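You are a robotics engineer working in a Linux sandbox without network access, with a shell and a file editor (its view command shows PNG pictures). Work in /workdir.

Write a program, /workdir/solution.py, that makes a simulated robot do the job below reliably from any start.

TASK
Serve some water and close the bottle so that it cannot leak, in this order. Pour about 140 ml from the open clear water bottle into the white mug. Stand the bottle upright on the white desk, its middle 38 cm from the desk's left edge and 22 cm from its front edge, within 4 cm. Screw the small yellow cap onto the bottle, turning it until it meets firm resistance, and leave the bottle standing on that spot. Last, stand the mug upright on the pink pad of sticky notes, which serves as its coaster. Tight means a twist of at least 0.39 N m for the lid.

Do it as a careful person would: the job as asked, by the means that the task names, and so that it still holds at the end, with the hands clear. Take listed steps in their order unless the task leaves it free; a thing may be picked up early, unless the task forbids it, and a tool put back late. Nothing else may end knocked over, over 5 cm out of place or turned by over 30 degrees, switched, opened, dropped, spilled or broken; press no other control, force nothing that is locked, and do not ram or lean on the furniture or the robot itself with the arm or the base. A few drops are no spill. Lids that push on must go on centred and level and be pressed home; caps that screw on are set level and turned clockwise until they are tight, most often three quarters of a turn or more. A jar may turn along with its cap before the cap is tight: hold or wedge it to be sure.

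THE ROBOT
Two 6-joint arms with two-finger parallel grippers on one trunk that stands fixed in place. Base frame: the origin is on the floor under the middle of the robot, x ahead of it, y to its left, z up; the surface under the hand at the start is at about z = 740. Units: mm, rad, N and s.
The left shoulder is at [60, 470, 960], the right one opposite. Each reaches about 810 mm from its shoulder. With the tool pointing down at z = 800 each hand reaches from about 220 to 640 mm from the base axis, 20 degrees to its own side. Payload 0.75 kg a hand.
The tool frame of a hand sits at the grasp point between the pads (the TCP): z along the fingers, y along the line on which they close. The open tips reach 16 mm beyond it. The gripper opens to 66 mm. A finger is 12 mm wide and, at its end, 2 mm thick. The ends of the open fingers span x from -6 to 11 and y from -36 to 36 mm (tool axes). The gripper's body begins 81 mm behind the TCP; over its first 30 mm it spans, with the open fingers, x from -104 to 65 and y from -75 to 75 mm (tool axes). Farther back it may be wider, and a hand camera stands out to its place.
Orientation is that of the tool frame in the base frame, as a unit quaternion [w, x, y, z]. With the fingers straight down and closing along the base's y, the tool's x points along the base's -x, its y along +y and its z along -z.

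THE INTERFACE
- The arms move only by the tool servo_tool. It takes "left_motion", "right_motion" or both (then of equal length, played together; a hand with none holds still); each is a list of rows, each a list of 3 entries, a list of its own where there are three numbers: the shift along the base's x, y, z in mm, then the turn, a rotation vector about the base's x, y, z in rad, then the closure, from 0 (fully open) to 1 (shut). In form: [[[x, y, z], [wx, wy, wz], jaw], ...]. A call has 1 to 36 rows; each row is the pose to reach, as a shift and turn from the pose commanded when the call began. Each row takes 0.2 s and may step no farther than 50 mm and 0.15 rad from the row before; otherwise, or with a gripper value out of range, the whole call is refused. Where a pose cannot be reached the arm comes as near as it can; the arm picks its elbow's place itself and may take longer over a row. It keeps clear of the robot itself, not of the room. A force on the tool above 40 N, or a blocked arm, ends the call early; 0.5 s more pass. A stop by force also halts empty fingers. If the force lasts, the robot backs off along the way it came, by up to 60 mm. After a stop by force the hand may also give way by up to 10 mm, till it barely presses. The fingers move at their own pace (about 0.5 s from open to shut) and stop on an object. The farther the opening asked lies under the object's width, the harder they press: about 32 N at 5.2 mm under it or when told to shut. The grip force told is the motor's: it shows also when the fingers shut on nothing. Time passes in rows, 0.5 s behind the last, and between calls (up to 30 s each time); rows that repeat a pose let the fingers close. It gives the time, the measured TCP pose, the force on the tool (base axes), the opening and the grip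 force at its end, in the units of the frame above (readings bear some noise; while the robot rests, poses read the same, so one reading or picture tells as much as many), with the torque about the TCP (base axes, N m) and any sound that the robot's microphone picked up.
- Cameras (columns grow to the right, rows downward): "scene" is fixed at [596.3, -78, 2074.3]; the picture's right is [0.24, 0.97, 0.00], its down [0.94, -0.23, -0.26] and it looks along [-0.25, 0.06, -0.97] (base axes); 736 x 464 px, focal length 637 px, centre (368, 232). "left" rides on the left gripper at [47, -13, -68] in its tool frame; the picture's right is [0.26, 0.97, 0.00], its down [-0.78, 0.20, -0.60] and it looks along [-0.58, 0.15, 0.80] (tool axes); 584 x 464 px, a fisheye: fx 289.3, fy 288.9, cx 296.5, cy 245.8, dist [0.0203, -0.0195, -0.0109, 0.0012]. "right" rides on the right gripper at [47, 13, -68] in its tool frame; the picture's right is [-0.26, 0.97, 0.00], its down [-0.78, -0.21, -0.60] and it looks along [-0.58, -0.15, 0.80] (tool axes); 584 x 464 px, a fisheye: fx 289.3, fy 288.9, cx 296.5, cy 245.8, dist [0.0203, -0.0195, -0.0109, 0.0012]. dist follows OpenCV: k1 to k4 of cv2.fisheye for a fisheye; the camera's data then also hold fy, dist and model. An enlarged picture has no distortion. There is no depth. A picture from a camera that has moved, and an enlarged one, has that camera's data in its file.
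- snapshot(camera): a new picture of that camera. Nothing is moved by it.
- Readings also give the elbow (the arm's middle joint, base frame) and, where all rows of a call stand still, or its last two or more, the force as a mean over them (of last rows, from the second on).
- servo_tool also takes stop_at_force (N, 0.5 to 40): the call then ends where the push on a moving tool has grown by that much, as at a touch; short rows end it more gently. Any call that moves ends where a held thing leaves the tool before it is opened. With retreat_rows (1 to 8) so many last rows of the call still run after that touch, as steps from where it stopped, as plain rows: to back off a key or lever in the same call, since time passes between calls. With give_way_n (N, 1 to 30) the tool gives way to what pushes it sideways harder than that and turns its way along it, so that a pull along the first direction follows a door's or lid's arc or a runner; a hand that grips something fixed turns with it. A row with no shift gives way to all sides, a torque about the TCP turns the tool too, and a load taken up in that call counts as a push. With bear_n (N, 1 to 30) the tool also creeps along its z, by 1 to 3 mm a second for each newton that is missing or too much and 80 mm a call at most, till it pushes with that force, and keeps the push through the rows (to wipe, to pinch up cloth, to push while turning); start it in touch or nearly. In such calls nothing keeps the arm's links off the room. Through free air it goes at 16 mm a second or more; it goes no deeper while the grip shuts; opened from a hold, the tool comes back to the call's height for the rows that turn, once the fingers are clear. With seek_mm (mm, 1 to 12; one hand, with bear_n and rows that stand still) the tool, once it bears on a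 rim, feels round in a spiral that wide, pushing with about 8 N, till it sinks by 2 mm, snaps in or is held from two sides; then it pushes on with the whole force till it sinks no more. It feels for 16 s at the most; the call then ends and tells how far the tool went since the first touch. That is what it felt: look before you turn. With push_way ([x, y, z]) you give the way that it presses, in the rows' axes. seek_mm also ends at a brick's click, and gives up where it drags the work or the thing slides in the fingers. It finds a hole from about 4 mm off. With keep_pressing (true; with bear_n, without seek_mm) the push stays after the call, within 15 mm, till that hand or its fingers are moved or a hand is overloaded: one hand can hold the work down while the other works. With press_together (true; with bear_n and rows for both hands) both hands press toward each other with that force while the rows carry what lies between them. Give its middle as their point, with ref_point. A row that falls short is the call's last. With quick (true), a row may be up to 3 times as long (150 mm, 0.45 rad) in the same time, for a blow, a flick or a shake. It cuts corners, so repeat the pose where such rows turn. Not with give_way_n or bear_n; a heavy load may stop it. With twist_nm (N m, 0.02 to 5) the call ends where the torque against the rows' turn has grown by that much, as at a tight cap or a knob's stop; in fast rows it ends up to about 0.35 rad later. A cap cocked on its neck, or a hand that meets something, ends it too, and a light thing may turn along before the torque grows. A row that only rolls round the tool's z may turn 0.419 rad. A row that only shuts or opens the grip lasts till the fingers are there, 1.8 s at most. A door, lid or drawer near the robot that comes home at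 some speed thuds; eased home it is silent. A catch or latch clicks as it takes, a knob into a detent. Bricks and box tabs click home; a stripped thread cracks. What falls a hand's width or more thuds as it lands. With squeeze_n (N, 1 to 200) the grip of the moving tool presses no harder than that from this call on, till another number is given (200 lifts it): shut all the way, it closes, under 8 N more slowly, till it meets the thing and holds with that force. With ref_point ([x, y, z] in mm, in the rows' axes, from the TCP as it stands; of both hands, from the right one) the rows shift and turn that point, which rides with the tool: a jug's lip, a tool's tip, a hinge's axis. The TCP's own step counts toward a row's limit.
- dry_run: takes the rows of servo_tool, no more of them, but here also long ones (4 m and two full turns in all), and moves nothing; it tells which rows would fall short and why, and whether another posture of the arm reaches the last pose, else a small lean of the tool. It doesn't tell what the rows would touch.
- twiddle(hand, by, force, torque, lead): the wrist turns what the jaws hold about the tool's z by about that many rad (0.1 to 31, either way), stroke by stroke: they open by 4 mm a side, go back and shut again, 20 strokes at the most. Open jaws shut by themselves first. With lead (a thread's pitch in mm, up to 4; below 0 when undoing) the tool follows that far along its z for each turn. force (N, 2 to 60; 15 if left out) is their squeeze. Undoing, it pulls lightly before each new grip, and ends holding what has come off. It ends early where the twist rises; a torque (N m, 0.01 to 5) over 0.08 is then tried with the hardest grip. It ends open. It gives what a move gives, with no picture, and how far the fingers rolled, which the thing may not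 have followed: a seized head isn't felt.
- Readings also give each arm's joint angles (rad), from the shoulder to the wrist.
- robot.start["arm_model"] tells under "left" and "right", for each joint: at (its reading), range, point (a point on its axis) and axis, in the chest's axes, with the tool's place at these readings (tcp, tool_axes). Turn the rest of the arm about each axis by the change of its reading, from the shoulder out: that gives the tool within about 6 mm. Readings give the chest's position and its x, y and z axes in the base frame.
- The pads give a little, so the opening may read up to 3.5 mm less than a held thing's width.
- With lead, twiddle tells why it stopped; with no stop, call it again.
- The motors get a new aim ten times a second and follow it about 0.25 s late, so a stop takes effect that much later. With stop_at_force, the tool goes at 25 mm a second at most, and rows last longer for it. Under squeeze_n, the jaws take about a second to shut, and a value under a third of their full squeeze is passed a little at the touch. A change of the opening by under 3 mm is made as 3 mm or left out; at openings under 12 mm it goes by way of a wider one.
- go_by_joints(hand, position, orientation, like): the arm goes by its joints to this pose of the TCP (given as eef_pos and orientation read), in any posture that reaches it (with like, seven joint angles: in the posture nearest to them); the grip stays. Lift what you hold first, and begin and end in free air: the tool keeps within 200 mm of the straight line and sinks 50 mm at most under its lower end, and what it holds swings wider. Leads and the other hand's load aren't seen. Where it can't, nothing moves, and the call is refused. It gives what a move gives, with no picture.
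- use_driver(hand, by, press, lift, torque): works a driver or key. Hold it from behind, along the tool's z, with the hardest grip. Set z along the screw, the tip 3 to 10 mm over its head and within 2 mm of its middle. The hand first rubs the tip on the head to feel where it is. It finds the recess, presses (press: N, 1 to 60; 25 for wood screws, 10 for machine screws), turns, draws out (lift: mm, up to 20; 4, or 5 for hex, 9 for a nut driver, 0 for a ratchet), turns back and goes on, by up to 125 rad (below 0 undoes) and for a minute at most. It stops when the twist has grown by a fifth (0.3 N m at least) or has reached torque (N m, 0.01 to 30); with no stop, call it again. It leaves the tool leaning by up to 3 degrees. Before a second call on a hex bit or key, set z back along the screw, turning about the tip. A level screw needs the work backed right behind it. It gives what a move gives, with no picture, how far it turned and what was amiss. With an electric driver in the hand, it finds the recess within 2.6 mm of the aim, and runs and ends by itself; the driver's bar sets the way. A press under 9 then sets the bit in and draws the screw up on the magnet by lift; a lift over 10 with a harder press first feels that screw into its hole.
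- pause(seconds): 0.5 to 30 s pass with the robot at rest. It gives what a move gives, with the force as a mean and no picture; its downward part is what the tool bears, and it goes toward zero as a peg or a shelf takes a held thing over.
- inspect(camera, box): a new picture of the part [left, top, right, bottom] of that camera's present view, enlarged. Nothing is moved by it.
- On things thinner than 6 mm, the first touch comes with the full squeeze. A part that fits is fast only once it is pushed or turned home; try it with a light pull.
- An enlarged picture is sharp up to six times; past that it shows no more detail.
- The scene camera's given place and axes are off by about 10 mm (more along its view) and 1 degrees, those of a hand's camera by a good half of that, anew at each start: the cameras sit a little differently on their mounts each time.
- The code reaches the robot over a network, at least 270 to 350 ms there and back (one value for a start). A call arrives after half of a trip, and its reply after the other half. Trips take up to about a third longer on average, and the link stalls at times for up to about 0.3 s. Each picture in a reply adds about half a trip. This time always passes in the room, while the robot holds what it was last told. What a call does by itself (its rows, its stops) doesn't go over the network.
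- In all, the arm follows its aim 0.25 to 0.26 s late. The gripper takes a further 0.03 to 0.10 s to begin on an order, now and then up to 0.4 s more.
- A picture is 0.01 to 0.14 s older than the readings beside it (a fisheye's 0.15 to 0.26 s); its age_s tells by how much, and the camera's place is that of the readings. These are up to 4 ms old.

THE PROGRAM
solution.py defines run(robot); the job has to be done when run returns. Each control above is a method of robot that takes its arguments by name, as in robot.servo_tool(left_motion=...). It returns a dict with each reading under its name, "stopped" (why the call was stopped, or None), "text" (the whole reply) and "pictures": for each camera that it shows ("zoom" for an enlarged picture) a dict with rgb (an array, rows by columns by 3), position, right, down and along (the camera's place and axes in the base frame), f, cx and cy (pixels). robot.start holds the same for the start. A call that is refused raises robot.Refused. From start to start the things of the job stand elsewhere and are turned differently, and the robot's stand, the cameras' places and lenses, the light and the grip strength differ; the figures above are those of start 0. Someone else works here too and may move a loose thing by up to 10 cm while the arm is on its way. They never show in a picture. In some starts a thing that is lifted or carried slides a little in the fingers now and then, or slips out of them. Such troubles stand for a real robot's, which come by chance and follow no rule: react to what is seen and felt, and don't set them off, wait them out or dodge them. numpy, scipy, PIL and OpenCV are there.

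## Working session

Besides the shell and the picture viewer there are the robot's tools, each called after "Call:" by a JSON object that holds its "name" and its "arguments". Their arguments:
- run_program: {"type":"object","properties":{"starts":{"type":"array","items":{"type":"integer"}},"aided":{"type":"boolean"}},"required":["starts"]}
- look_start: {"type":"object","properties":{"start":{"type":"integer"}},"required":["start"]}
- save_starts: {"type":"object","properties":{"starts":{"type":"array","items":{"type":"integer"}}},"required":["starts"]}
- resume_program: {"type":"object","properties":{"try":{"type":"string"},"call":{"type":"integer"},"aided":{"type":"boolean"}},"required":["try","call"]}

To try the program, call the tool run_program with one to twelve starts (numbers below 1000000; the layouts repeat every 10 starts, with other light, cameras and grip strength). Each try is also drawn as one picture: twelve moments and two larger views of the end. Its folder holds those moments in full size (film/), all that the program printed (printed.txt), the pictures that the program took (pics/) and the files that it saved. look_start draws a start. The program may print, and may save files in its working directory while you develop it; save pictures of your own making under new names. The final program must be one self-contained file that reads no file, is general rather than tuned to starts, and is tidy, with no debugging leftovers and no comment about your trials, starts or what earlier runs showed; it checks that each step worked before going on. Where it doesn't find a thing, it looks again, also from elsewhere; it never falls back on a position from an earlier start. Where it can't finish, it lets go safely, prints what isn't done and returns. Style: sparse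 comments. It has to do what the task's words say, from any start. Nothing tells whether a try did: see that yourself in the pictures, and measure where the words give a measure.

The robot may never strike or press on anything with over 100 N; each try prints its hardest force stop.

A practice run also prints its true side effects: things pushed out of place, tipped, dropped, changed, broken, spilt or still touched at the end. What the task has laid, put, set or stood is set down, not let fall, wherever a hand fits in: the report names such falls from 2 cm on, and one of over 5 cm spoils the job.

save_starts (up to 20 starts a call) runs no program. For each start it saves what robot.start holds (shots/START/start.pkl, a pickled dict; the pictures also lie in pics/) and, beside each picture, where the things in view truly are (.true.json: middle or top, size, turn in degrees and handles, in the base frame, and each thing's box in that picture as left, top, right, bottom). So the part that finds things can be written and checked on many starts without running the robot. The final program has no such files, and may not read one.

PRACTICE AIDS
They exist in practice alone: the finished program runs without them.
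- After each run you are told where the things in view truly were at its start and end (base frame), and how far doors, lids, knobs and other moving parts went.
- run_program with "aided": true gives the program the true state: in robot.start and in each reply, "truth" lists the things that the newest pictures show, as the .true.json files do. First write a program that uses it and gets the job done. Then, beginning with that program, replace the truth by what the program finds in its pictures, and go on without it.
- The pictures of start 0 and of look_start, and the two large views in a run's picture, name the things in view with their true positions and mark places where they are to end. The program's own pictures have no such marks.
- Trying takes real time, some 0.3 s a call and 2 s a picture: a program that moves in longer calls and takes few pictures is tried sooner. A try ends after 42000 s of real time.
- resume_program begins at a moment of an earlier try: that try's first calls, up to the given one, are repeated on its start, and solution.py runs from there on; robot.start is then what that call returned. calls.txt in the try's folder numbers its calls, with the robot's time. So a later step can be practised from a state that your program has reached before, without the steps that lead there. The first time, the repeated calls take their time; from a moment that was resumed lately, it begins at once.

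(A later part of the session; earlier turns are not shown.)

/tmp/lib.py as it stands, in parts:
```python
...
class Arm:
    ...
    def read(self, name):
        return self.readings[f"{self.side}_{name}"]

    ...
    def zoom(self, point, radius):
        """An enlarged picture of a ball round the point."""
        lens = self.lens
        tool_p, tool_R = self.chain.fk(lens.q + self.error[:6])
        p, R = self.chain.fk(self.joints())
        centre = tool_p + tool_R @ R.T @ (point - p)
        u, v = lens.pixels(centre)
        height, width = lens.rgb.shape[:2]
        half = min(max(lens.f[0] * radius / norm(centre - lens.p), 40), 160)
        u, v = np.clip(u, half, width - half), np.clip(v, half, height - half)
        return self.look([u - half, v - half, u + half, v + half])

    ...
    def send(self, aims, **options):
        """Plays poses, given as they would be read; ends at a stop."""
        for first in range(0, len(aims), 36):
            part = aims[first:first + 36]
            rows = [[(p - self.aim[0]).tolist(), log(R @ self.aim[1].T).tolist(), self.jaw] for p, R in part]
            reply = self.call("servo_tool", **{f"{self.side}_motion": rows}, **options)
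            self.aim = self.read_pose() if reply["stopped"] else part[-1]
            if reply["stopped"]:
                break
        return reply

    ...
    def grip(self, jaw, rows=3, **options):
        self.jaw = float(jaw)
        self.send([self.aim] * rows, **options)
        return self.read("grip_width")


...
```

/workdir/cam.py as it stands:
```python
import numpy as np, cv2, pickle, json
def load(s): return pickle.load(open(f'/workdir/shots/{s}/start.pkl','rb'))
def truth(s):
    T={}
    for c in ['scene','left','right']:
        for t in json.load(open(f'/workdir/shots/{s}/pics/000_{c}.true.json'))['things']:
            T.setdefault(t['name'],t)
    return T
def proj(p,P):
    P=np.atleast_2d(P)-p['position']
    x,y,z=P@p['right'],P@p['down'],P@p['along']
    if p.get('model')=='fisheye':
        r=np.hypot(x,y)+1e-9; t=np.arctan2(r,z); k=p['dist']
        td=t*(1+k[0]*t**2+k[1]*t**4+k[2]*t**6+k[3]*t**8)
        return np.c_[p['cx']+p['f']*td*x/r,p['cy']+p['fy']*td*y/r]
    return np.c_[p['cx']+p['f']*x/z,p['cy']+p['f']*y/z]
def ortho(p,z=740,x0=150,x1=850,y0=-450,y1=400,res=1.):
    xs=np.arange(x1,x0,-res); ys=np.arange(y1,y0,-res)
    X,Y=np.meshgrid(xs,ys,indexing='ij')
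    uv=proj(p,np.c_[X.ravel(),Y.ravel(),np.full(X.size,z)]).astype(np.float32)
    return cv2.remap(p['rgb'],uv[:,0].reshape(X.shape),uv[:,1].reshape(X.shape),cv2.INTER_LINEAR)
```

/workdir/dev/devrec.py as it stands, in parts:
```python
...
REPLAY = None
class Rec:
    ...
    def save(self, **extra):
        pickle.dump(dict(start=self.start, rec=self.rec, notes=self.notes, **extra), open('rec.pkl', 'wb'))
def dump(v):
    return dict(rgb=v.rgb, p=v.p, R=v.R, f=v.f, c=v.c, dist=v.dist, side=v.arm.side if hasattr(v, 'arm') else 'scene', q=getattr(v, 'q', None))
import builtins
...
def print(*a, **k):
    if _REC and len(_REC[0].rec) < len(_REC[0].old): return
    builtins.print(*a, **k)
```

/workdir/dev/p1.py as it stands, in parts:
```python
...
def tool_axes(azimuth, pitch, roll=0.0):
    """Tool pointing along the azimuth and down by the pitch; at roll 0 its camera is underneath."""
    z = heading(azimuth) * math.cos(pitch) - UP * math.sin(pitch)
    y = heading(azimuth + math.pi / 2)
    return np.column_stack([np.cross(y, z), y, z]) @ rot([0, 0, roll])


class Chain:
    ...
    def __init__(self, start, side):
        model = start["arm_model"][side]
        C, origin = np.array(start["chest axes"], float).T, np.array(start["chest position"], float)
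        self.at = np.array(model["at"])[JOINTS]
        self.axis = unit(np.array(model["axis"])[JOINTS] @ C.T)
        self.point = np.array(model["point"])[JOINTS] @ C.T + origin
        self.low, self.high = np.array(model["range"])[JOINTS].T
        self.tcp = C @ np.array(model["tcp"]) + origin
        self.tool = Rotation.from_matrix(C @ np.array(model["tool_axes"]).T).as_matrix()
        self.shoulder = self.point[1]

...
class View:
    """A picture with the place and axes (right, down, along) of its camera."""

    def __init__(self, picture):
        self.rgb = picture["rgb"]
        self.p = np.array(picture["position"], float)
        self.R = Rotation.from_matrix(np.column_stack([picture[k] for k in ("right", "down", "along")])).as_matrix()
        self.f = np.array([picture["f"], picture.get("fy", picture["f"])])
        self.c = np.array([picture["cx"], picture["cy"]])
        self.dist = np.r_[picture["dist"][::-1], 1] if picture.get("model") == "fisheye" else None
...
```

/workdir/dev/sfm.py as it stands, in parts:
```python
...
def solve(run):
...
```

```bash
mkdir -p /workdir/src; cd /workdir; cat > src/a_geo.py <<'EOF'
import itertools
import math

import cv2
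import numpy as np
from scipy import ndimage
from scipy.spatial.transform import Rotation

DEG = math.pi / 180
X, Y, UP = np.eye(3)


class Failed(Exception):
    pass


# ---------------------------------------------------------------- geometry (all of it takes stacks)

def norm(v):
    return np.linalg.norm(v, axis=-1)


def unit(v):
    return np.asarray(v, float) / (norm(v)[..., None] + 1e-12)


def times(k, v):
    return np.asarray(k, float)[..., None] * v


def apply(R, v):
    return np.einsum("...ij,...j->...i", R, v)


def inverse(R):
    return np.swapaxes(R, -1, -2)


def rot(axis, angle=1.0):
    w = times(angle, axis)
    return Rotation.from_rotvec(w.reshape(-1, 3)).as_matrix().reshape(w.shape + (3,))


def log(R):
    return Rotation.from_matrix(R).as_rotvec()


def heading(angle):
    return times(np.cos(angle), X) + times(np.sin(angle), Y)


def bearing(v):
    return np.arctan2(v[..., 1], v[..., 0])


def wrap(angle):
    return (angle + math.pi) % (2 * math.pi) - math.pi


def flat(v):
    return np.asarray(v, float) * [1, 1, 0]


def circle(n):
    return heading(np.arange(n) * 2 * math.pi / n)


def grid(*axes):
    return np.stack(np.meshgrid(*axes, indexing="ij"), -1).astype(float)


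def choices(*axes):
    return grid(*axes).reshape(-1, len(axes)).T


def tool_axes(azimuth, pitch, roll=0.0):
    """Tool pointing along the azimuth and down by the pitch; at roll 0 its camera is underneath."""
    return rot(UP, azimuth) @ rot(Y, np.add(pitch, math.pi / 2)) @ rot(UP, roll)


def between(poses, step, turn):
    """Poses on the straight lines from one given pose to the next."""
    ps, Rs = [poses[0][0][None]], [poses[0][1][None]]
    for (p0, R0), (p1, R1) in zip(poses, poses[1:]):
        w = log(R1 @ R0.T)
        part = np.linspace(0, 1, 1 + max(1, math.ceil(norm(p1 - p0) / step), math.ceil(norm(w) / turn)))[1:]
        ps.append(p0 + times(part, p1 - p0))
        Rs.append(rot(w, part) @ R0)
    return np.concatenate(ps), np.concatenate(Rs)


class Chain:
    """An arm's kinematics, with the elbow up and the wrist bent one way."""
    UPPER, FOREARM, HAND = np.array([59.5, 0, 300]), 300.0, 199.8
    REACH = norm(UPPER) + FOREARM

    def __init__(self, start, side):
        model, used = start["arm_model"][side], [0, 1, 3, 4, 5, 6]
        self.low, self.high = np.array(model["range"])[used].T
        self.shoulder = np.add(model["point"][1], np.round(start["chest position"]))
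        self.spin = UP * np.sign(model["axis"][0][2])

    def frames(self, q):
        R1 = rot(self.spin, q[..., 0])
        R3 = R1 @ rot(Y, q[..., 1] + q[..., 2])
        R4 = R3 @ rot(self.spin, q[..., 3])
        R = R4 @ rot(Y, q[..., 4]) @ rot(self.spin, q[..., 5])
        elbow = self.shoulder + R1 @ rot(Y, q[..., 1]) @ self.UPPER
        wrist = elbow + R3[..., 2] * self.FOREARM
        axes = np.stack([R1 @ self.spin, R1 @ Y, R1 @ Y, R3 @ self.spin, R4 @ Y, R @ self.spin], -2)
        points = np.stack(np.broadcast_arrays(self.shoulder, self.shoulder, elbow, wrist, wrist, wrist), -2)
        return wrist + R[..., 2] * self.HAND, R, axes, points

    def fk(self, q):
        return self.frames(q)[:2]

    def ik(self, p, R):
        """The posture for a pose, and its ease: how far it is from the limits, on a scale like mm."""
        w = p - R[..., 2] * self.HAND - self.shoulder
        out, up, far, upper = norm(w[..., :2]), w[..., 2], norm(w), norm(self.UPPER)
        lean = np.arctan2(out, up) - np.arccos(np.clip((upper ** 2 + far ** 2 - self.FOREARM ** 2) / (2 * upper * far), -1, 1))
        pitch = np.arctan2(out - upper * np.sin(lean), up - upper * np.cos(lean))
        q2, s = lean - math.atan2(self.UPPER[0], self.UPPER[2]), self.spin[2]
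        W = inverse(rot(UP, bearing(w)) @ rot(Y, pitch)) @ R
        q = np.stack(np.broadcast_arrays(
            s * bearing(w), q2, pitch - q2, s * np.arctan2(W[..., 1, 2], W[..., 0, 2]),
            np.arccos(np.clip(W[..., 2, 2], -1, 1)), s * np.arctan2(W[..., 2, 1], -W[..., 2, 0])), -1)
        limits = np.minimum(q - self.low, self.high - q).min(-1)
        return q, np.minimum(self.REACH - 6 - far, 2 * np.minimum(limits / DEG - 3, q[..., 4] / DEG - 11))


class View:
    """A picture with the place and axes (right, down, along) of its camera."""

    def __init__(self, picture):
        self.rgb = picture["rgb"]
        self.p = np.array(picture["position"], float)
        self.R = Rotation.from_matrix(np.column_stack([picture[k] for k in ("right", "down", "along")])).as_matrix()
        self.f = np.array([picture["f"], picture.get("fy", picture["f"])])
        self.dist = np.r_[picture["dist"][::-1], 1] if picture.get("model") == "fisheye" else None
        self.c = np.array([picture["cx"], picture["cy"]]) - (0.5 if self.dist is None else 0)
        self.hidden = np.zeros(self.rgb.shape[:2], bool)

    def pixels(self, points):
        d = (np.asarray(points, float) - self.p) @ self.R
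        if self.dist is None:
            return self.c + self.f * d[..., :2] / np.maximum(d[..., 2:], 1e-3)
        r = norm(d[..., :2])[..., None] + 1e-9
        angle = np.minimum(np.arctan2(r, d[..., 2:]), 1.35)
        return self.c + self.f * angle * np.polyval(self.dist, angle ** 2) * d[..., :2] / r

    def own_rays(self, pixels):
        m = (np.asarray(pixels, float) - self.c) / self.f
        r = angle = norm(m)[..., None] + 1e-12
        for _ in range(8):
            angle = r / np.polyval(self.dist, angle ** 2)
        return np.concatenate([np.sin(angle) * m / r, np.cos(angle)], -1)

    def sample(self, image, points):
        """The image at a table of points; NaN where they can't be seen."""
        uv = self.pixels(points).astype(np.float32)
        image = np.where(self.hidden, np.nan, image).astype(np.float32)
        return cv2.remap(image, uv[..., 0], uv[..., 1], cv2.INTER_LINEAR, borderValue=math.nan)
EOF
python3 -c "
import sys,pickle; sys.path.insert(0,'src')
from a_geo import *
np.set_printoptions(precision=3, suppress=True, linewidth=170)
d=pickle.load(open('runs/018_start0/rec.pkl','rb'))
for side in ('left','right'):
    c=Chain(d['start'],side)
    Q=np.array([np.array(r[2][side+'_joint angles'])[[0,1,3,4,5,6]] for r in d['rec'] if side+'_joint angles' in r[2]])
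    P=np.array([r[2][side+'_eef_pos'] for r in d['rec'] if side+'_joint angles' in r[2]])
    O=np.array([r[2][side+'_orientation'] for r in d['rec'] if side+'_joint angles' in r[2]])
    Rr=Rotation.from_quat(O[:,[1,2,3,0]]).as_matrix()
    p,R=c.fk(Q); print((p-P).mean(0),(p-P).std(0),np.abs(p-P).max(0), np.degrees(log(R@inverse(Rr))).std(0))
    print('tool frame',apply(inverse(R),p-P).mean(0))
    q,e=c.ik(p,R); ok=Q[:,4]>0; print(np.abs(q-Q)[ok].max(0), ok.mean(), e.min())
print(tool_axes(0,math.pi/2), tool_axes(0.3,0.2))
import cam
for s in range(20):
    st=cam.load(s); print(s,np.degrees(np.array(st['left_joint angles'])[[0,1,3,4,5,6]]).round(), np.degrees(np.array(st['right_joint angles'])[[0,1,3,4,5,6]]).round(), st['left_eef_pos'], st['right_eef_pos'])
"

```

```text
[-0.039  0.09  -0.067] [0.213 0.184 0.296] [0.636 0.694 0.804] [0.059 0.066 0.07 ]
tool frame [ 0.176  0.034 -0.01 ]
[0. 0. 0. 0. 0. 0.] 1.0 7.575553342697958
[-0.03  -0.048 -0.022] [0.312 0.263 0.379] [0.843 0.781 1.064] [0.064 0.085 0.084]
tool frame [ 0.113 -0.036 -0.03 ]
[0. 0. 0. 0. 0. 0.] 1.0 8.947220013008177
[[-1.  0.  0.]
 [ 0.  1.  0.]
 [-0.  0. -1.]] [[-0.19  -0.296  0.936]
 [-0.059  0.955  0.29 ]
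 [-0.98   0.    -0.199]]
0 [ 60.  17.  59.   0. 104.  60.] [ 60.  16.  61.   0. 104.  60.] [275.4, 93.3, 1100.4] [273.7, -96.4, 1099.9]
1 [ 61.  25.  48.   0. 108.  61.] [39.  3. 87.  0. 91. 39.] [283.6, 61.8, 1094.6] [345.9, -234.8, 1059.4]
2 [ 61.  18.  61.   0. 101.  60.] [ 50.   7.  74.   0. 100.  50.] [277.7, 85.7, 1082.6] [310.7, -170.7, 1097.2]
3 [61. 23. 58. -0. 99. 61.] [39.  1. 89.  0. 91. 39.] [283.8, 61.2, 1058.1] [340.2, -243.9, 1059.3]
4 [ 49.   2.  76.   0. 102.  49.] [ 60.  16.  61.   0. 103.  60.] [296.6, 194.8, 1118.0] [274.5, -95.2, 1097.4]
5 [60. 16. 69.  0. 96. 60.] [51. 10. 77.  0. 93. 51.] [275.2, 91.3, 1057.8] [319.3, -153.0, 1057.9]
6 [ 62.  29.  48.   0. 103.  62.] [ 49.  -2.  76.   0. 106.  49.] [288.1, 38.3, 1057.5] [281.0, -216.3, 1142.4]
7 [60. 14. 73.  0. 95. 60.] [60. 15. 71.  0. 95. 60.] [271.5, 102.2, 1058.8] [273.9, -96.6, 1057.5]
8 [49.  2. 82. -0. 97. 49.] [ 60.  18.  58.   0. 105.  60.] [297.9, 192.1, 1091.4] [275.8, -89.6, 1100.3]
9 [60. 16. 69.  0. 96. 60.] [50.  9. 79.  0. 93. 50.] [275.3, 91.2, 1057.5] [316.7, -158.6, 1058.5]
10 [61. 18. 66. -0. 97. 61.] [ 60.  14.  65.   0. 101.  60.] [278.7, 82.2, 1058.3] [272.3, -101.3, 1092.0]
11 [60. 15. 71.  0. 95. 60.] [39.  2. 82. -0. 96. 39.] [273.9, 96.4, 1057.9] [344.8, -237.0, 1086.9]
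12 [ 62.  30.  48.   0. 104.  62.] [38. -2. 92.  0. 90. 38.] [287.9, 37.0, 1057.7] [332.0, -254.8, 1059.1]
13 [ 61.  24.  57.   0. 100.  61.] [50.  3. 80.  0. 98. 49.] [284.4, 57.9, 1058.2] [299.1, -190.4, 1095.2]
14 [51. 11. 76.  0. 94. 51.] [-38.   3.  90.  -0.  90. -38.] [321.2, 150.4, 1059.0] [347.2, -694.5, 1046.7]
15 [60. 14. 72.  0. 95. 60.] [51. 14. 72.  0. 95. 51.] [271.5, 101.5, 1058.1] [326.5, -136.3, 1057.9]
16 [ 62.  29.  48.   0. 103.  62.] [ 49.   1.  72.   0. 108.  49.] [287.9, 38.0, 1057.5] [289.2, -205.0, 1148.2]
17 [60. 13. 73.  0. 95. 60.] [60. 16. 69.  0. 96. 60.] [271.1, 103.8, 1058.8] [276.0, -89.6, 1057.6]
18 [50.  6. 82. -0. 92. 50.] [-38.   2.  90.  -0.  90. -38.] [310.3, 171.2, 1059.6] [347.2, -694.4, 1045.2]
19 [50.  8. 80.  0. 92. 50.] [-43.   3.  90.  -0.  90. -43.] [314.0, 163.5, 1057.8] [327.1, -718.3, 1044.8]
```

```bash
cd /workdir; python3 -c "
import pickle,glob,collections,re
S=collections.Counter(); T=collections.Counter()
for f in sorted(glob.glob('runs/*/rec.pkl')):
    try: d=pickle.load(open(f,'rb'))
    except Exception as e: print(f,e); continue
    if not isinstance(d,dict) or 'rec' not in d: continue
    for r in d['rec']:
        rep=r[-1]
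        S[str(rep.get('stopped'))]+=1
        for l in rep['text'].split('\n'):
            if not l.startswith(('left_','right_','chest','time')): T[re.sub(r'[-\d.]+','#',l)[:200]]+=1
print(S); 
for k,v in T.most_common(): print(v,k)
print(rep.keys())
"; cat runs/018_start0/printed.txt | tail -30; ls runs/018_start0
```

```text
Counter({'None': 2092, 'the jaws are shut, and hold nothing': 4, 'the grip shut on nothing': 1, 'the arm has no room for the strokes': 1, 'stopped in row 6 (right hand): the held thing left the tool; the commanded pose is now the measured one': 1})
530 right joints allow a turn about the tool's z of: [#, #]
364 taken
327 # times; it has an f, cx and cy of its own
106 left joints allow a turn about the tool's z of: [#, #]
9 fingers rolled: #
9 strokes: #
4 right hand out of reach, approached as far as the arm can: row # (row #: the arm can't take that pose from this posture; short by # mm and # rad)
4 stopped: the jaws are shut, and hold nothing
2 heard: thud
1 stopped: the grip shut on nothing
1 the right tool went since the first touch: [#, #, #]
1 stopped: the arm has no room for the strokes
1 stopped in row # (right hand): the held thing left the tool; the commanded pose is now the measured one
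dict_keys(['stopped', 'text', '1.76 times; it has an f, cx and cy of its own', 'truth', 'pictures'])
turn [ -5.39   3.53 -13.79] [  -0.68   -0.02 -111.96] [-19.5, -17.5, 0.7] 30.6 None ['time: 349.7']
[0.25, 0.27, 0.83] 2.177239621497128 5.304579706062273 [-0.14, -0.17, -0.37]
[([420.0, -76.0, 951.0], 58.0, 1)] [([417.0, -75.0, 847.0], 79.0, 2)]
turn [ -7.     1.29 -13.61] [  -1.22    0.03 -124.76] [4.6, 9.4, -0.5] 30.6 None ['time: 352.7']
[0.38, -0.08, 0.62] 14.896902673401405 17.24850468926405 [-0.06, -0.17, -0.11]
[([418.0, -78.0, 951.0], 56.0, 2)] [([415.0, -76.0, 847.0], 78.0, 2)]
turn [ -3.12   2.66 -13.87] [  -1.06   -0.02 -136.36] [-20.4, -22.2, -1.1] 30.8 None ['time: 355.6']
[0.32, -0.04, 0.85] 26.298762796504786 29.192010683585167 [-0.26, 0.35, -0.77]
[([420.0, -77.0, 951.0], 56.0, 2)] [([416.0, -76.0, 847.0], 78.0, 2)]
turn [ -3.23   1.37 -13.62] [  -0.81    0.04 -148.74] [17.5, 21.2, 4.1] 30.4 None ['time: 358.6']
[-0.06, 0.08, 0.71] 38.61735539181749 41.13921336568228 [-0.07, -0.21, -0.57]
[([418.0, -78.0, 951.0], 56.0, 2)] [([415.0, -77.0, 847.0], 78.0, 2)]
turn [ -2.65  -0.02 -13.96] [  -1.24   -0.21 -160.44] [-13.2, -14.3, 0.3] 30.8 None ['time: 361.5']
[0.15, 0.07, 0.81] 50.07651129443395 53.09098855157107 [-0.15, 0.04, -0.97]
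[([417.0, -78.0, 951.0], 56.0, 2)] [([414.0, -77.0, 847.0], 78.0, 2)]
turn [ -0.31  -1.89 -13.73] [  -1.01    0.26 -173.08] [19.7, 19.3, 4.4] 30.4 None ['time: 364.4']
[0.02, 0.12, 0.75] 62.280512330720484 65.0491443913684 [-0.02, 0.13, -0.99]
[([417.0, -78.0, 951.0], 56.0, 2)] [([414.0, -77.0, 847.0], 78.0, 2)]
turn [  1.58  -3.36 -14.11] [  0.65   0.15 174.07] [10.8, 9.2, 15.4] 30.2 None ['time: 367.1']
[-0.5, 0.34, 0.43] 75.11476694165093 77.01644307964347 [-0.18, 0.15, -0.78]
[([417.0, -77.0, 950.0], 56.0, 1)] [([414.0, -76.0, 847.0], 78.0, 1)]
turn [  2.66  -5.77 -13.59] [  0.14   0.02 161.47] [20.6, 17.4, 6.3] 27.9 None ['time: 369.8']
[-0.36, 0.23, 0.34] 87.4906553164767 88.99387060958824 [-0.28, 0.17, -0.61]
[([417.0, -75.0, 950.0], 57.0, 1)] [([414.0, -76.0, 847.0], 79.0, 1)]
turn [  5.21  -5.98 -13.01] [ -0.05  -0.18 148.32] [-17.2, -24.2, 0.0] 24.5 None ['time: 372.6']
[-0.09, -0.27, 0.14] 100.38220570692023 100.98309554336755 [-0.27, 0.26, -0.43]
[([420.0, -70.0, 951.0], 58.0, 3)] [([417.0, -73.0, 847.0], 80.0, 3)]
turn [  4.66  -8.55 -11.96] [ -0.12  -0.56 135.63] [-3.3, -3.5, -2.0] 0.0 stopped in row 6 (right hand): the held thing left the tool; the commanded pose is now the measured one ['time: 375.9', 'stopped in row 6 (right hand): the held thing left the tool; the commanded pose is now the measured one']
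[0.02, -0.15, -0.03] 112.98727719979834 112.91386625781222 [-0.07, -0.01, -0.01]
[([420.0, -64.0, 951.0], 59.0, 4)] [([419.0, -71.0, 848.0], 81.0, 4)]
calls.txt
film
film.png
pics
printed.txt
rec.pkl
solution.py
```

```bash
cd /workdir; cat > src/b_arm.py <<'EOF'


# ---------------------------------------------------------------- room and arms

AMPLE = 35.0  # mm of clearance beyond which more is no better


class Room:
    """What the arms keep clear of: a height map of the clutter, and the job's things as upright cylinders."""
    CELL = 10.0
    CELLS = grid(np.arange(0, 800, CELL), np.arange(-700, 500, CELL), np.arange(5, 320, CELL))
    TALLEST = 215

    def __init__(self):
        self.desk, self.things = 740.0, {}
        self.fill(self.CELLS[..., 2] < self.TALLEST)

    def fill(self, solid):
        self.field = (ndimage.distance_transform_edt(~solid) - 0.5) * self.CELL

    def distance(self, points, ignore=()):
        index = (points - self.CELLS[0, 0, 0] - UP * self.desk) / self.CELL
        gap = ndimage.map_coordinates(self.field, np.moveaxis(index, -1, 0), order=1, mode="nearest")
        for name, cylinders in self.things.items():
            for top, radius in cylinders if name not in ignore else ():
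                out, up = norm(points[..., :2] - top[:2]) - radius, points[..., 2] - top[2]
                gap = np.minimum(gap, np.hypot(np.maximum(out, 0), np.maximum(up, 0)))
        return gap


class Arm:
    """One arm. Its poses and postures are true ones: the readings corrected by the calibration."""
    # Balls (x, y, z, radius) round a finger and the hand in tool axes, and along the forearm.
    FINGER = np.array([(3, 2, 10, 6), (3, 6, -5, 9), (3, 10, -20, 13), (18, 14, -50, 16), (-18, 14, -50, 16)])
    BODY = np.array([(x, y, -88, 20) for x in (-10, 10) for y in (-62, -31, 0, 31, 62)] + [
        (50, 13, -84, 17), (50, -13, -84, 17), (-92, 0, -118, 35), (-50, 0, -128, 22),
        (-10, 0, -125, 38), (0, 0, -165, 38), (0, 0, -200, 42)])
    FOREARM = np.array([(0.17, 42), (0.33, 42), (0.5, 32), (0.67, 32), (0.83, 32), (1, 45)])
    # How far each joint sags per N m, and the half width of its friction band.
    SAG = np.array([0, -0.195, -0.09, -0.6, -0.65, 0]) * DEG
    BAND = np.array([0.2, 0.7, 0.4, 0.17, 0.27, 0.27]) * DEG
    BAND_PER_NM = np.array([0, 0.06, 0.03, 0.2, 0.1, 0]) * DEG
    OPEN = 66.0

    def __init__(self, robot, readings, room, side):
        self.robot, self.readings, self.room, self.side = robot, readings, room, side
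        self.chain, self.other = Chain(robot.start, side), None
        self.error = np.zeros(12)  # joint offsets, then the camera's turn and shift on its mount
        self.jaw, self.load, self.held = 0.0, 0.0, np.zeros((0, 4))
        self.aim, self.lens, self.fingers = self.told(), None, None

    def call(self, control, **arguments):
        reply = getattr(self.robot, control)(**arguments)
        self.readings.update(reply)
        return reply

    def read(self, name):
        return self.readings[f"{self.side}_{name}"]

    def told(self):
        w, x, y, z = self.read("orientation")
        return np.array(self.read("eef_pos"), float), Rotation.from_quat([x, y, z, w]).as_matrix()

    def joints(self):
        return self.chain.ik(*self.told())[0] + self.error[:6]

    def pose(self):
        return self.chain.fk(self.joints())

    # -- camera

    def camera_pose(self, view, error):
        p, R = self.chain.fk(view.q + error[:6])
        return p + R @ (view.mount[0] + error[9:]), R @ rot(error[6:9]) @ view.mount[1]

    def look(self, box=None):
        if box is None:
            view = View(self.robot.snapshot(camera=self.side)["pictures"][self.side])
        else:
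            view = View(self.robot.inspect(camera=self.side, box=[int(v) for v in box])["pictures"]["zoom"])
        p, R = self.told()
        view.arm, view.q, view.mount = self, self.chain.ik(p, R)[0], (R.T @ (view.p - p), R.T @ view.R)
        view.p, view.R = self.camera_pose(view, self.error)
        if box is None and self.fingers is not None:
            view.hidden = self.fingers
        return view

    def zoom(self, point, radius):
        """An enlarged picture of a ball round the point."""
        (p0, R0), (p, R) = self.chain.fk(self.lens.q + self.error[:6]), self.pose()
        point = p0 + R0 @ R.T @ (point - p)
        half = np.clip(self.lens.f[0] * radius / norm(point - self.lens.p), 40, 160)
        centre = np.clip(self.lens.pixels(point), half, np.subtract(self.lens.rgb.shape[1::-1], half))
        return self.look(np.r_[centre - half, centre + half])

    def vantage(self, target, distance, R):
        """Where the TCP has to be for the camera to see the target between the fingers."""
        return target - apply(R, self.lens.mount[0] + times(distance, self.lens.mount[1][:, 2]))

    # -- planning

    def balls(self, q, held=None):
        finger = self.FINGER + [0, self.read("grip_width") / 2, 0, 0]
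        hand = np.vstack([self.held if held is None else held, finger, finger * [1, -1, 1, 1], self.BODY])
        p, R, _, points = self.chain.frames(q)
        forearm = points[..., 3:4, :] + self.FOREARM[:, :1] * (points[..., 2:3, :] - points[..., 3:4, :])
        centres = np.concatenate([p[..., None, :] + hand[:, :3] @ inverse(R), forearm], -2)
        return centres, np.r_[hand[:, 3], self.FOREARM[:, 1]]

    def clearance(self, q, ignore=(), held=None, other=None):
        centres, radii = self.balls(q, held)
        gap = self.room.distance(centres, ignore)
        body = -len(self.BODY) - len(self.FOREARM)
        gap[..., body:] = np.minimum(gap[..., body:], centres[..., body:, 2] - self.room.desk)
        if "other arm" not in ignore:
            theirs, sizes = self.other.balls(self.other.joints()) if other is None else other
            for centre, size in zip(theirs.reshape(-1, 3), itertools.cycle(sizes)):
                gap = np.minimum(gap, norm(centres - centre) - size)
        return (gap - radii).min(-1)

    def margins(self, p, R, **room):
        """The least ease or clearance along each of a stack of paths."""
        q, ease = self.chain.ik(p, R)
        margin = np.minimum(ease.min(-1), AMPLE)
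        margin[np.abs(np.diff(q, axis=-2)).max((-1, -2), initial=0) > 2.5] = -AMPLE
        good = margin > 0
        if good.any():
            margin[good] = np.minimum(margin[good], self.clearance(q[good], **room).min(-1))
        return margin

    # -- moving

    def friction(self, q):
        """Middle and half width of the band within which each joint's aim may lie without moving it."""
        p, R, axes, points = self.chain.frames(q)
        shoulder, elbow, wrist = (points[..., i, :] for i in (1, 2, 3))
        torque = np.zeros(q.shape)
        for place, kg, joints in (((shoulder + elbow) / 2, 0.8, 2), ((elbow + wrist) / 2, 0.75, 3),
                                  (wrist + R[..., 2] * 70, 0.85, 6), (p, self.load, 6)):
            moment = np.cross(place[..., None, :] - points, -0.0098 * kg * UP)
            torque += (axes * moment).sum(-1) * (np.arange(6) < joints)
        return self.SAG * torque, self.BAND + self.BAND_PER_NM * np.abs(torque)

    def send(self, aims, **options):
        """Plays poses, given as they would be read. Returns why it was stopped, or None."""
        ps, Rs = between([self.aim] + list(aims), 45, 0.14)
        for first in range(1, len(ps), 36):
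            p, R = ps[first:first + 36], Rs[first:first + 36]
            rows = [[d.tolist(), w.tolist(), self.jaw] for d, w in zip(p - self.aim[0], log(R @ self.aim[1].T))]
            stopped = self.call("servo_tool", **{f"{self.side}_motion": rows}, **options)["stopped"]
            self.aim = self.told() if stopped else (p[-1], R[-1])
            if stopped:
                return stopped

    def drive(self, path, **options):
        """Goes along postures, with each moving joint's aim leading by its friction."""
        q = np.vstack([self.joints(), path]) - self.error[:6]
        change = np.diff(q, axis=0)
        way = np.zeros(q.shape)
        for i, step in enumerate(change):
            way[i + 1] = np.where(np.abs(step) > 0.01 * DEG, np.sign(step), way[i])
        way[0] = 0.7 * way[1]
        middle, half = self.friction(q)
        aims = np.where(np.ptp(q, axis=0) < 0.06 * DEG, self.chain.ik(*self.aim)[0], q + middle + way * half)
        return self.send(zip(*self.chain.fk(aims)), **options)

    def follow(self, poses, step=20.0, turn=0.1, **options):
        """Goes straight through the poses; a stop is a failure unless one was asked for."""
        q, ease = self.chain.ik(*between([self.pose()] + poses, step, turn))
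        if ease[1:].min() < -6 or np.abs(np.diff(q, axis=0)).max() > 1.5:
            raise Failed(f"the {self.side} hand can't reach {np.round(poses[-1][0])}")
        stopped = self.drive(q[1:], **options)
        if stopped and not options:
            raise Failed(stopped)
        return stopped

    def shift(self, by, step=20.0):
        p, R = self.pose()
        self.follow([(p + by, R)], step)

    def travel(self, p, R, **room):
        """Goes by the joints to a pose, raising the arm on the way as far as that is needed."""
        start, (goal, ease) = self.joints(), self.chain.ik(p, R)
        best = (math.inf, None)
        for a, b, order in itertools.product((0, 0.15, 0.35, 0.7), (0, 0.15, 0.35, 0.7), range(3)):
            first, last = start - np.eye(6)[1] * a, goal - np.eye(6)[1] * b
            via = [first, np.r_[first[:3], last[3:]], np.r_[last[:3], first[3:]]][order]
            corners = [start, first, via, last, goal]
            path = np.vstack([np.linspace(u, v, 1 + math.ceil((np.abs(v - u) / [.06, .06, .07, .12, .12, .13]).max()))[1:]
                              for u, v in zip(corners, corners[1:])] + [goal])
            gap = self.clearance(np.vstack([start, path]), **room)
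            cost = len(path) + (np.maximum(AMPLE + 10 - gap, 0) ** 2).sum() / 20
            if gap.min() > min(8, gap[0] - 2, gap[-1] - 2) and cost < best[0]:
                best = cost, path
            if gap.min() > AMPLE + 10:
                break
        if ease < -3 or best[1] is None:
            raise Failed(f"the {self.side} hand finds no clear way to {np.round(p)}")
        stopped = self.drive(best[1])
        if stopped:
            raise Failed(stopped)

    def trim(self, point, within=0.5, tries=4):
        """Brings the TCP sideways onto a point close by with the wrist alone, which has the least friction."""
        aim, extra = self.chain.ik(*self.aim)[0], np.zeros(3)
        for _ in range(tries):
            q = self.joints()
            tip, R, axes, points = self.chain.frames(q)
            miss = R[:, :2].T @ (point - tip)
            if norm(miss) < within:
                break
            change = np.linalg.solve(R[:, :2].T @ np.cross(axes[3:5], tip - points[3:5]).T, miss)
            change = np.r_[change, -change[0] * math.cos(q[4])]
            way = np.where(np.abs(change) > 0.06 * DEG, np.sign(change), 0)
            middle, half = self.friction(q)
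            extra = np.where(extra * way > 0, extra, 0)
            aim[3:] = (q - self.error[:6] + middle)[3:] + change + way * half[3:] * 0.9 + extra
            self.send([self.chain.fk(aim)] * 2)
            extra += ((q - self.joints())[3:] + change) * 0.7

    def relax(self):
        """Stops pressing on whatever the hand touches."""
        q = self.joints() - self.error[:6]
        self.send([self.chain.fk(q + self.friction(q)[0])] * 2)

    def open(self, width=OPEN):
        self.jaw, self.load, self.held = 1 - width / self.OPEN, 0.0, np.zeros((0, 4))
        self.send([self.aim] * 3)

    def shut(self, newtons):
        self.jaw = 1.0
        self.send([self.aim] * 6, squeeze_n=newtons)
        return self.read("grip_width")
EOF
cat > src/c_cal.py <<'EOF'


# ---------------------------------------------------------------- calibration

# Places (mm) and azimuth, pitch and roll (degrees) from which the hands survey the desk, and where they wait.
SURVEY = {
    "right": [(300, -200, 1130, 10, 50, -10), (290, 20, 1110, 40, 50, -30), (390, -10, 1080, 30, 70, -40),
              (470, -220, 1070, 70, 90, 0), (440, -170, 1120, 80, 50, 10), (290, -120, 1060, 80, 50, 10),
              (330, -160, 1080, 90, 50, 100), (480, -50, 1080, 10, 50, 100), (290, -30, 1080, -30, 90, 0)],
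    "left": [(430, 70, 1110, -20, 70, -80), (310, 80, 1070, -10, 50, 10), (280, 230, 1100, -40, 50, -40),
             (290, 80, 1130, -100, 50, -70), (330, 30, 1050, -70, 90, 0), (440, 0, 1100, -10, 50, 100),
             (430, 210, 1070, -80, 50, 60), (300, 150, 1070, -60, 50, 50), (470, 230, 1100, -70, 50, -30)],
}
PARK = {"right": (330, -430, 1130, 10, 90, 0), "left": (290, 340, 1130, -30, 90, 0)}
ERROR_SPREAD = np.r_[np.array([1, 0.7, 0.8, 2.5, 2.5, 2.5, 0.6, 0.6, 0.6]) * DEG, 6, 6, 6]


def station(spec):
    return np.array(spec[:3], float), tool_axes(*np.array(spec[3:]) * DEG)


def features(view):
    grey = cv2.cvtColor(view.rgb, cv2.COLOR_RGB2GRAY)
    keys, codes = cv2.SIFT_create(1500, contrastThreshold=0.02).detectAndCompute(grey, np.uint8(~view.hidden))
    return view.own_rays(np.array([k.pt for k in keys]) - 0.25), np.sqrt(codes / codes.sum(1, keepdims=True))


def matches(a, b):
    likeness = a[1] @ b[1].T
    best, top = likeness.argmax(1), np.partition(likeness, -2, axis=1)[:, -2:]
    sure = (1 - top[:, 1] < 0.56 * (1 - top[:, 0])) & (likeness.argmax(0)[best] == np.arange(len(best)))
    pairs = np.hstack([a[0][sure], b[0][best[sure]]])
    return pairs[norm(pairs[:, :3] - pairs[:, 3:]) > 0.015]


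def finger_mask(views):
    """The part of a camera's picture that its own fingers and rim hide: it is dark wherever the camera looks."""
    greys = np.array([cv2.blur(v.rgb.max(2), (5, 5)) / np.percentile(v.rgb, 85) for v in views])
    dark = ndimage.binary_opening(np.sort(greys, axis=0)[-2] < 0.3, iterations=2)
    parts = ndimage.label(dark)[0]
    border = np.r_[parts[-3], parts[:, 2], parts[:, -3]]
    return ndimage.binary_dilation(np.isin(parts, border[border > 0]), iterations=5)


def calibrate(arms, views):
    """Fits joint offsets and camera mounts so that the rays to features shared by two views meet."""
    found = [features(v) for v in views]
    pairs = [(i, j, matches(found[i], found[j])) for i, j in itertools.combinations(range(len(views)), 2)
             if norm(views[i].p - views[j].p) > 30]
    data = np.vstack([np.c_[np.tile([i, j], (len(m), 1)), m] for i, j, m in pairs if len(m) >= 10] + [np.zeros((0, 8))])
    if len(data) < 200:
        raise Failed("the cameras see too little to be calibrated")
    first, second = data[:, :2].T.astype(int)

    def misses(x):
        errors = dict(zip(arms, x.reshape(2, 12) * ERROR_SPREAD))
        p, R = map(np.array, zip(*[v.arm.camera_pose(v, errors[v.arm]) for v in views]))
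        a, b = apply(R[first], data[:, 2:5]), apply(R[second], data[:, 5:])
        base = unit(p[first] - p[second])
        ta, tb = np.cross(base, a), np.cross(base, b)
        return (ta * b).sum(1) / np.hypot(norm(ta), norm(tb))

    x = np.zeros(24)
    for scale in np.r_[np.geomspace(0.06, 0.002, 14), [0.002] * 5]:
        miss = misses(x)
        J = np.column_stack([(misses(x + d) - miss) / 1e-3 for d in np.eye(24) * 1e-3])
        weight = 1 / (2 * scale * (1 + (miss / scale) ** 2)) ** 2
        x -= np.linalg.solve(J.T @ (J * weight[:, None]) + np.eye(24), J.T @ (weight * miss) + x)
    for arm, error in zip(arms, x.reshape(2, 12) * ERROR_SPREAD):
        arm.error = error
        arm.chain.low, arm.chain.high = arm.chain.low + error[:6], arm.chain.high + error[:6]
    for view in views:
        view.p, view.R = view.arm.camera_pose(view, view.arm.error)
    return np.mean(np.abs(misses(x)) < 0.004), len(data)
EOF
cat > src/t_survey.py <<'EOF'

def run(robot):
    robot = Rec(robot)
    readings, room = dict(robot.start), Room()
    L, Rr = arms = [Arm(robot, readings, room, s) for s in ('left', 'right')]
    L.other, Rr.other = Rr, L
    views = []
    try:
        L.travel(*station(PARK['left']))
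        for arm in (Rr, L):
            own = []
            for spec in SURVEY[arm.side]:
                arm.travel(*station(spec))
                own.append(arm.look())
                print(arm.side, arm.pose()[0] - spec[:3], np.degrees(log(arm.pose()[1] @ station(spec)[1].T)), readings['time'])
            arm.travel(*station(PARK[arm.side]))
            arm.lens, arm.fingers = own[0], finger_mask(own)
            for v in own: v.hidden = arm.fingers
            views += own
        print(calibrate(arms, views), [a.error / ERROR_SPREAD for a in arms])
        robot.snapshot(camera='scene')
    finally:
        robot.save(V=dict(survey=[dump(v) for v in views]), err={x.side: x.error for x in arms})
EOF
sed -e "s/q=getattr(v, 'q', None))/q=getattr(v, 'q', None), hidden=v.hidden, mount=getattr(v, 'mount', None))/" dev/devrec.py > src/devrec.py
cat > src/mk.sh <<'EOF'
#!/bin/bash
# usage: mk.sh "files" [run ncalls]
cd /workdir/src; cat $1 > ../solution.py
if [ -n "$2" ]; then sed -i "s/^REPLAY = None/REPLAY = ('$2', $3)/" ../solution.py; fi
EOF
chmod +x src/mk.sh
cat > src/fake.py <<'EOF'
import numpy as np, copy, pickle
from scipy.spatial.transform import Rotation
class Fake:
    """ideal kinematic robot for checking plans"""
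    class Refused(Exception): pass
    def __init__(self, start):
        self.start = start; self.state = {k: copy.copy(v) for k, v in start.items() if k != 'pictures'}
        self.aim = {}
        for s in ('left', 'right'):
            w, x, y, z = start[s + '_orientation']
            self.aim[s] = (np.array(start[s + '_eef_pos'], float), Rotation.from_quat([x, y, z, w]))
        self.rows = 0; self.calls = 0; self.log = []
    def servo_tool(self, **kw):
        self.calls += 1
        for s in ('left', 'right'):
            rows = kw.get(s + '_motion')
            if not rows: continue
            assert 1 <= len(rows) <= 36
            p0, R0 = self.aim[s]; last = (np.zeros(3), Rotation.identity())
            for d, w, j in rows:
                r = Rotation.from_rotvec(w)
                assert np.linalg.norm(np.array(d) - last[0]) <= 50 and (r * last[1].inv()).magnitude() <= 0.15 and 0 <= j <= 1
                last = np.array(d), r
                self.log.append((s, p0 + d, (r * R0).as_matrix()))
            self.rows += len(rows)
            self.aim[s] = p0 + last[0], last[1] * R0
            x, y, z, w = self.aim[s][1].as_quat()
            self.state[s + '_eef_pos'] = self.aim[s][0].tolist(); self.state[s + '_orientation'] = [w, x, y, z]
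            self.state[s + '_grip_width'] = max(66 * (1 - j), getattr(self, 'thing', {}).get(s, 0))
            self.state['time'] += 0.2 * len(rows) + 0.85
        return dict(self.state, stopped=None, text='')
    def pause(self, seconds): return dict(self.state, stopped=None, text='')
EOF
cd src; cat a_geo.py b_arm.py c_cal.py > /tmp/lib.py; cd /tmp; python3 -c "
import sys,time; sys.path[:0]=['/workdir','/workdir/src']
from lib import *
import cam
from fake import Fake
np.set_printoptions(precision=1, suppress=True, linewidth=170)
for s in range(20):
    t=time.time()
    robot=Fake(cam.load(s)); readings, room = dict(robot.start), Room()
    L, Rr = arms = [Arm(robot, readings, room, s) for s in ('left', 'right')]
    L.other, Rr.other = Rr, L
    L.travel(*station(PARK['left']))
    for arm in (Rr, L):
        for spec in SURVEY[arm.side]:
            arm.travel(*station(spec))
            if s==0: print(np.degrees(arm.joints()), arm.chain.ik(*station(spec))[1].round(), arm.clearance(arm.joints()).round(), robot.rows)
        arm.travel(*station(PARK[arm.side]))
    print(s,robot.rows,robot.calls,readings['time'],time.time()-t)
"

```

```text
[ 65.6 -17.8 102.9 -34.3  71.1  49.7] 103.0 60.0 25
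[ 72.3  13.6  70.4 -22.8  61.1   6.8] 75.0 60.0 37
[ 57.3  34.5  35.7  -9.   90.9 -14.3] 9.0 60.0 48
[ 31.2  24.2  50.2   0.2 103.5 -38.9] 28.0 60.0 58
[ 25.7   5.4  78.1  33.7  71.2 -48.6] 94.0 60.0 67
[ 47.3 -11.1 109.7  27.8  47.8 -35.5] 75.0 60.0 77
[ 33.7  -6.  101.3  36.8  64.3  33.7] 106.0 60.0 99
[ 53.8  28.5  52.8 -28.8  68.9 147.4] 35.0 60.0 117
[ 62.6  32.9  36.2   0.2 110.   92.1] 9.0 60.0 135
[ 51.1  31.1  35.7 -10.4  94.3 108.8] 9.0 60.0 170
[ 71.6   3.7  90.  -38.1  67.2  60.7] 111.0 60.0 186
[ 52.1 -31.7 119.8  -9.9  51.4  55.5] 82.0 60.0 198
[46.   1.2 83.3 33.5 71.7 11.8] 103.0 60.0 210
[ 58.7  37.   34.9  -0.2 107.2 -11.8] 8.0 60.0 224
[ 60.7  37.   35.8 -30.6  80.2 -52. ] 8.0 60.0 238
[  20.8    0.8   93.8   37.7   65.1 -129.7] 85.0 60.0 255
[ 50.1 -17.3 113.9   9.4  42.3 -64.5] 64.0 60.0 266
[ 17.9   4.9  84.4  33.9  66.7 -28.9] 111.0 60.0 278
0 287 21 75.25 0.19335412979125977
1 287 21 75.25 0.10826992988586426
2 285 21 74.85000000000001 0.09506058692932129
3 286 21 75.05 0.10036993026733398
4 284 21 74.64999999999999 0.09805893898010254
5 284 21 74.65 0.10864830017089844
6 287 21 75.25 0.09621477127075195
7 285 21 74.85000000000001 0.172593355178833
8 285 21 74.85000000000001 0.09615445137023926
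9 284 21 74.65 0.09651541709899902
10 287 21 75.25 0.1717991828918457
11 284 21 74.65 0.08957719802856445
12 288 21 75.45 0.09413433074951172
13 284 21 74.65 0.09488081932067871
14 305 21 78.85000000000001 0.11534404754638672
15 284 21 74.65 0.1226491928100586
16 288 21 75.45 0.12981677055358887
17 285 21 74.85000000000001 0.2574169635772705
18 304 21 78.65 0.12289905548095703
19 306 21 79.05000000000001 0.11362767219543457
```

```bash
cd /workdir; src/mk.sh "a_geo.py b_arm.py c_cal.py devrec.py t_survey.py"
```

```text
(no output)
```

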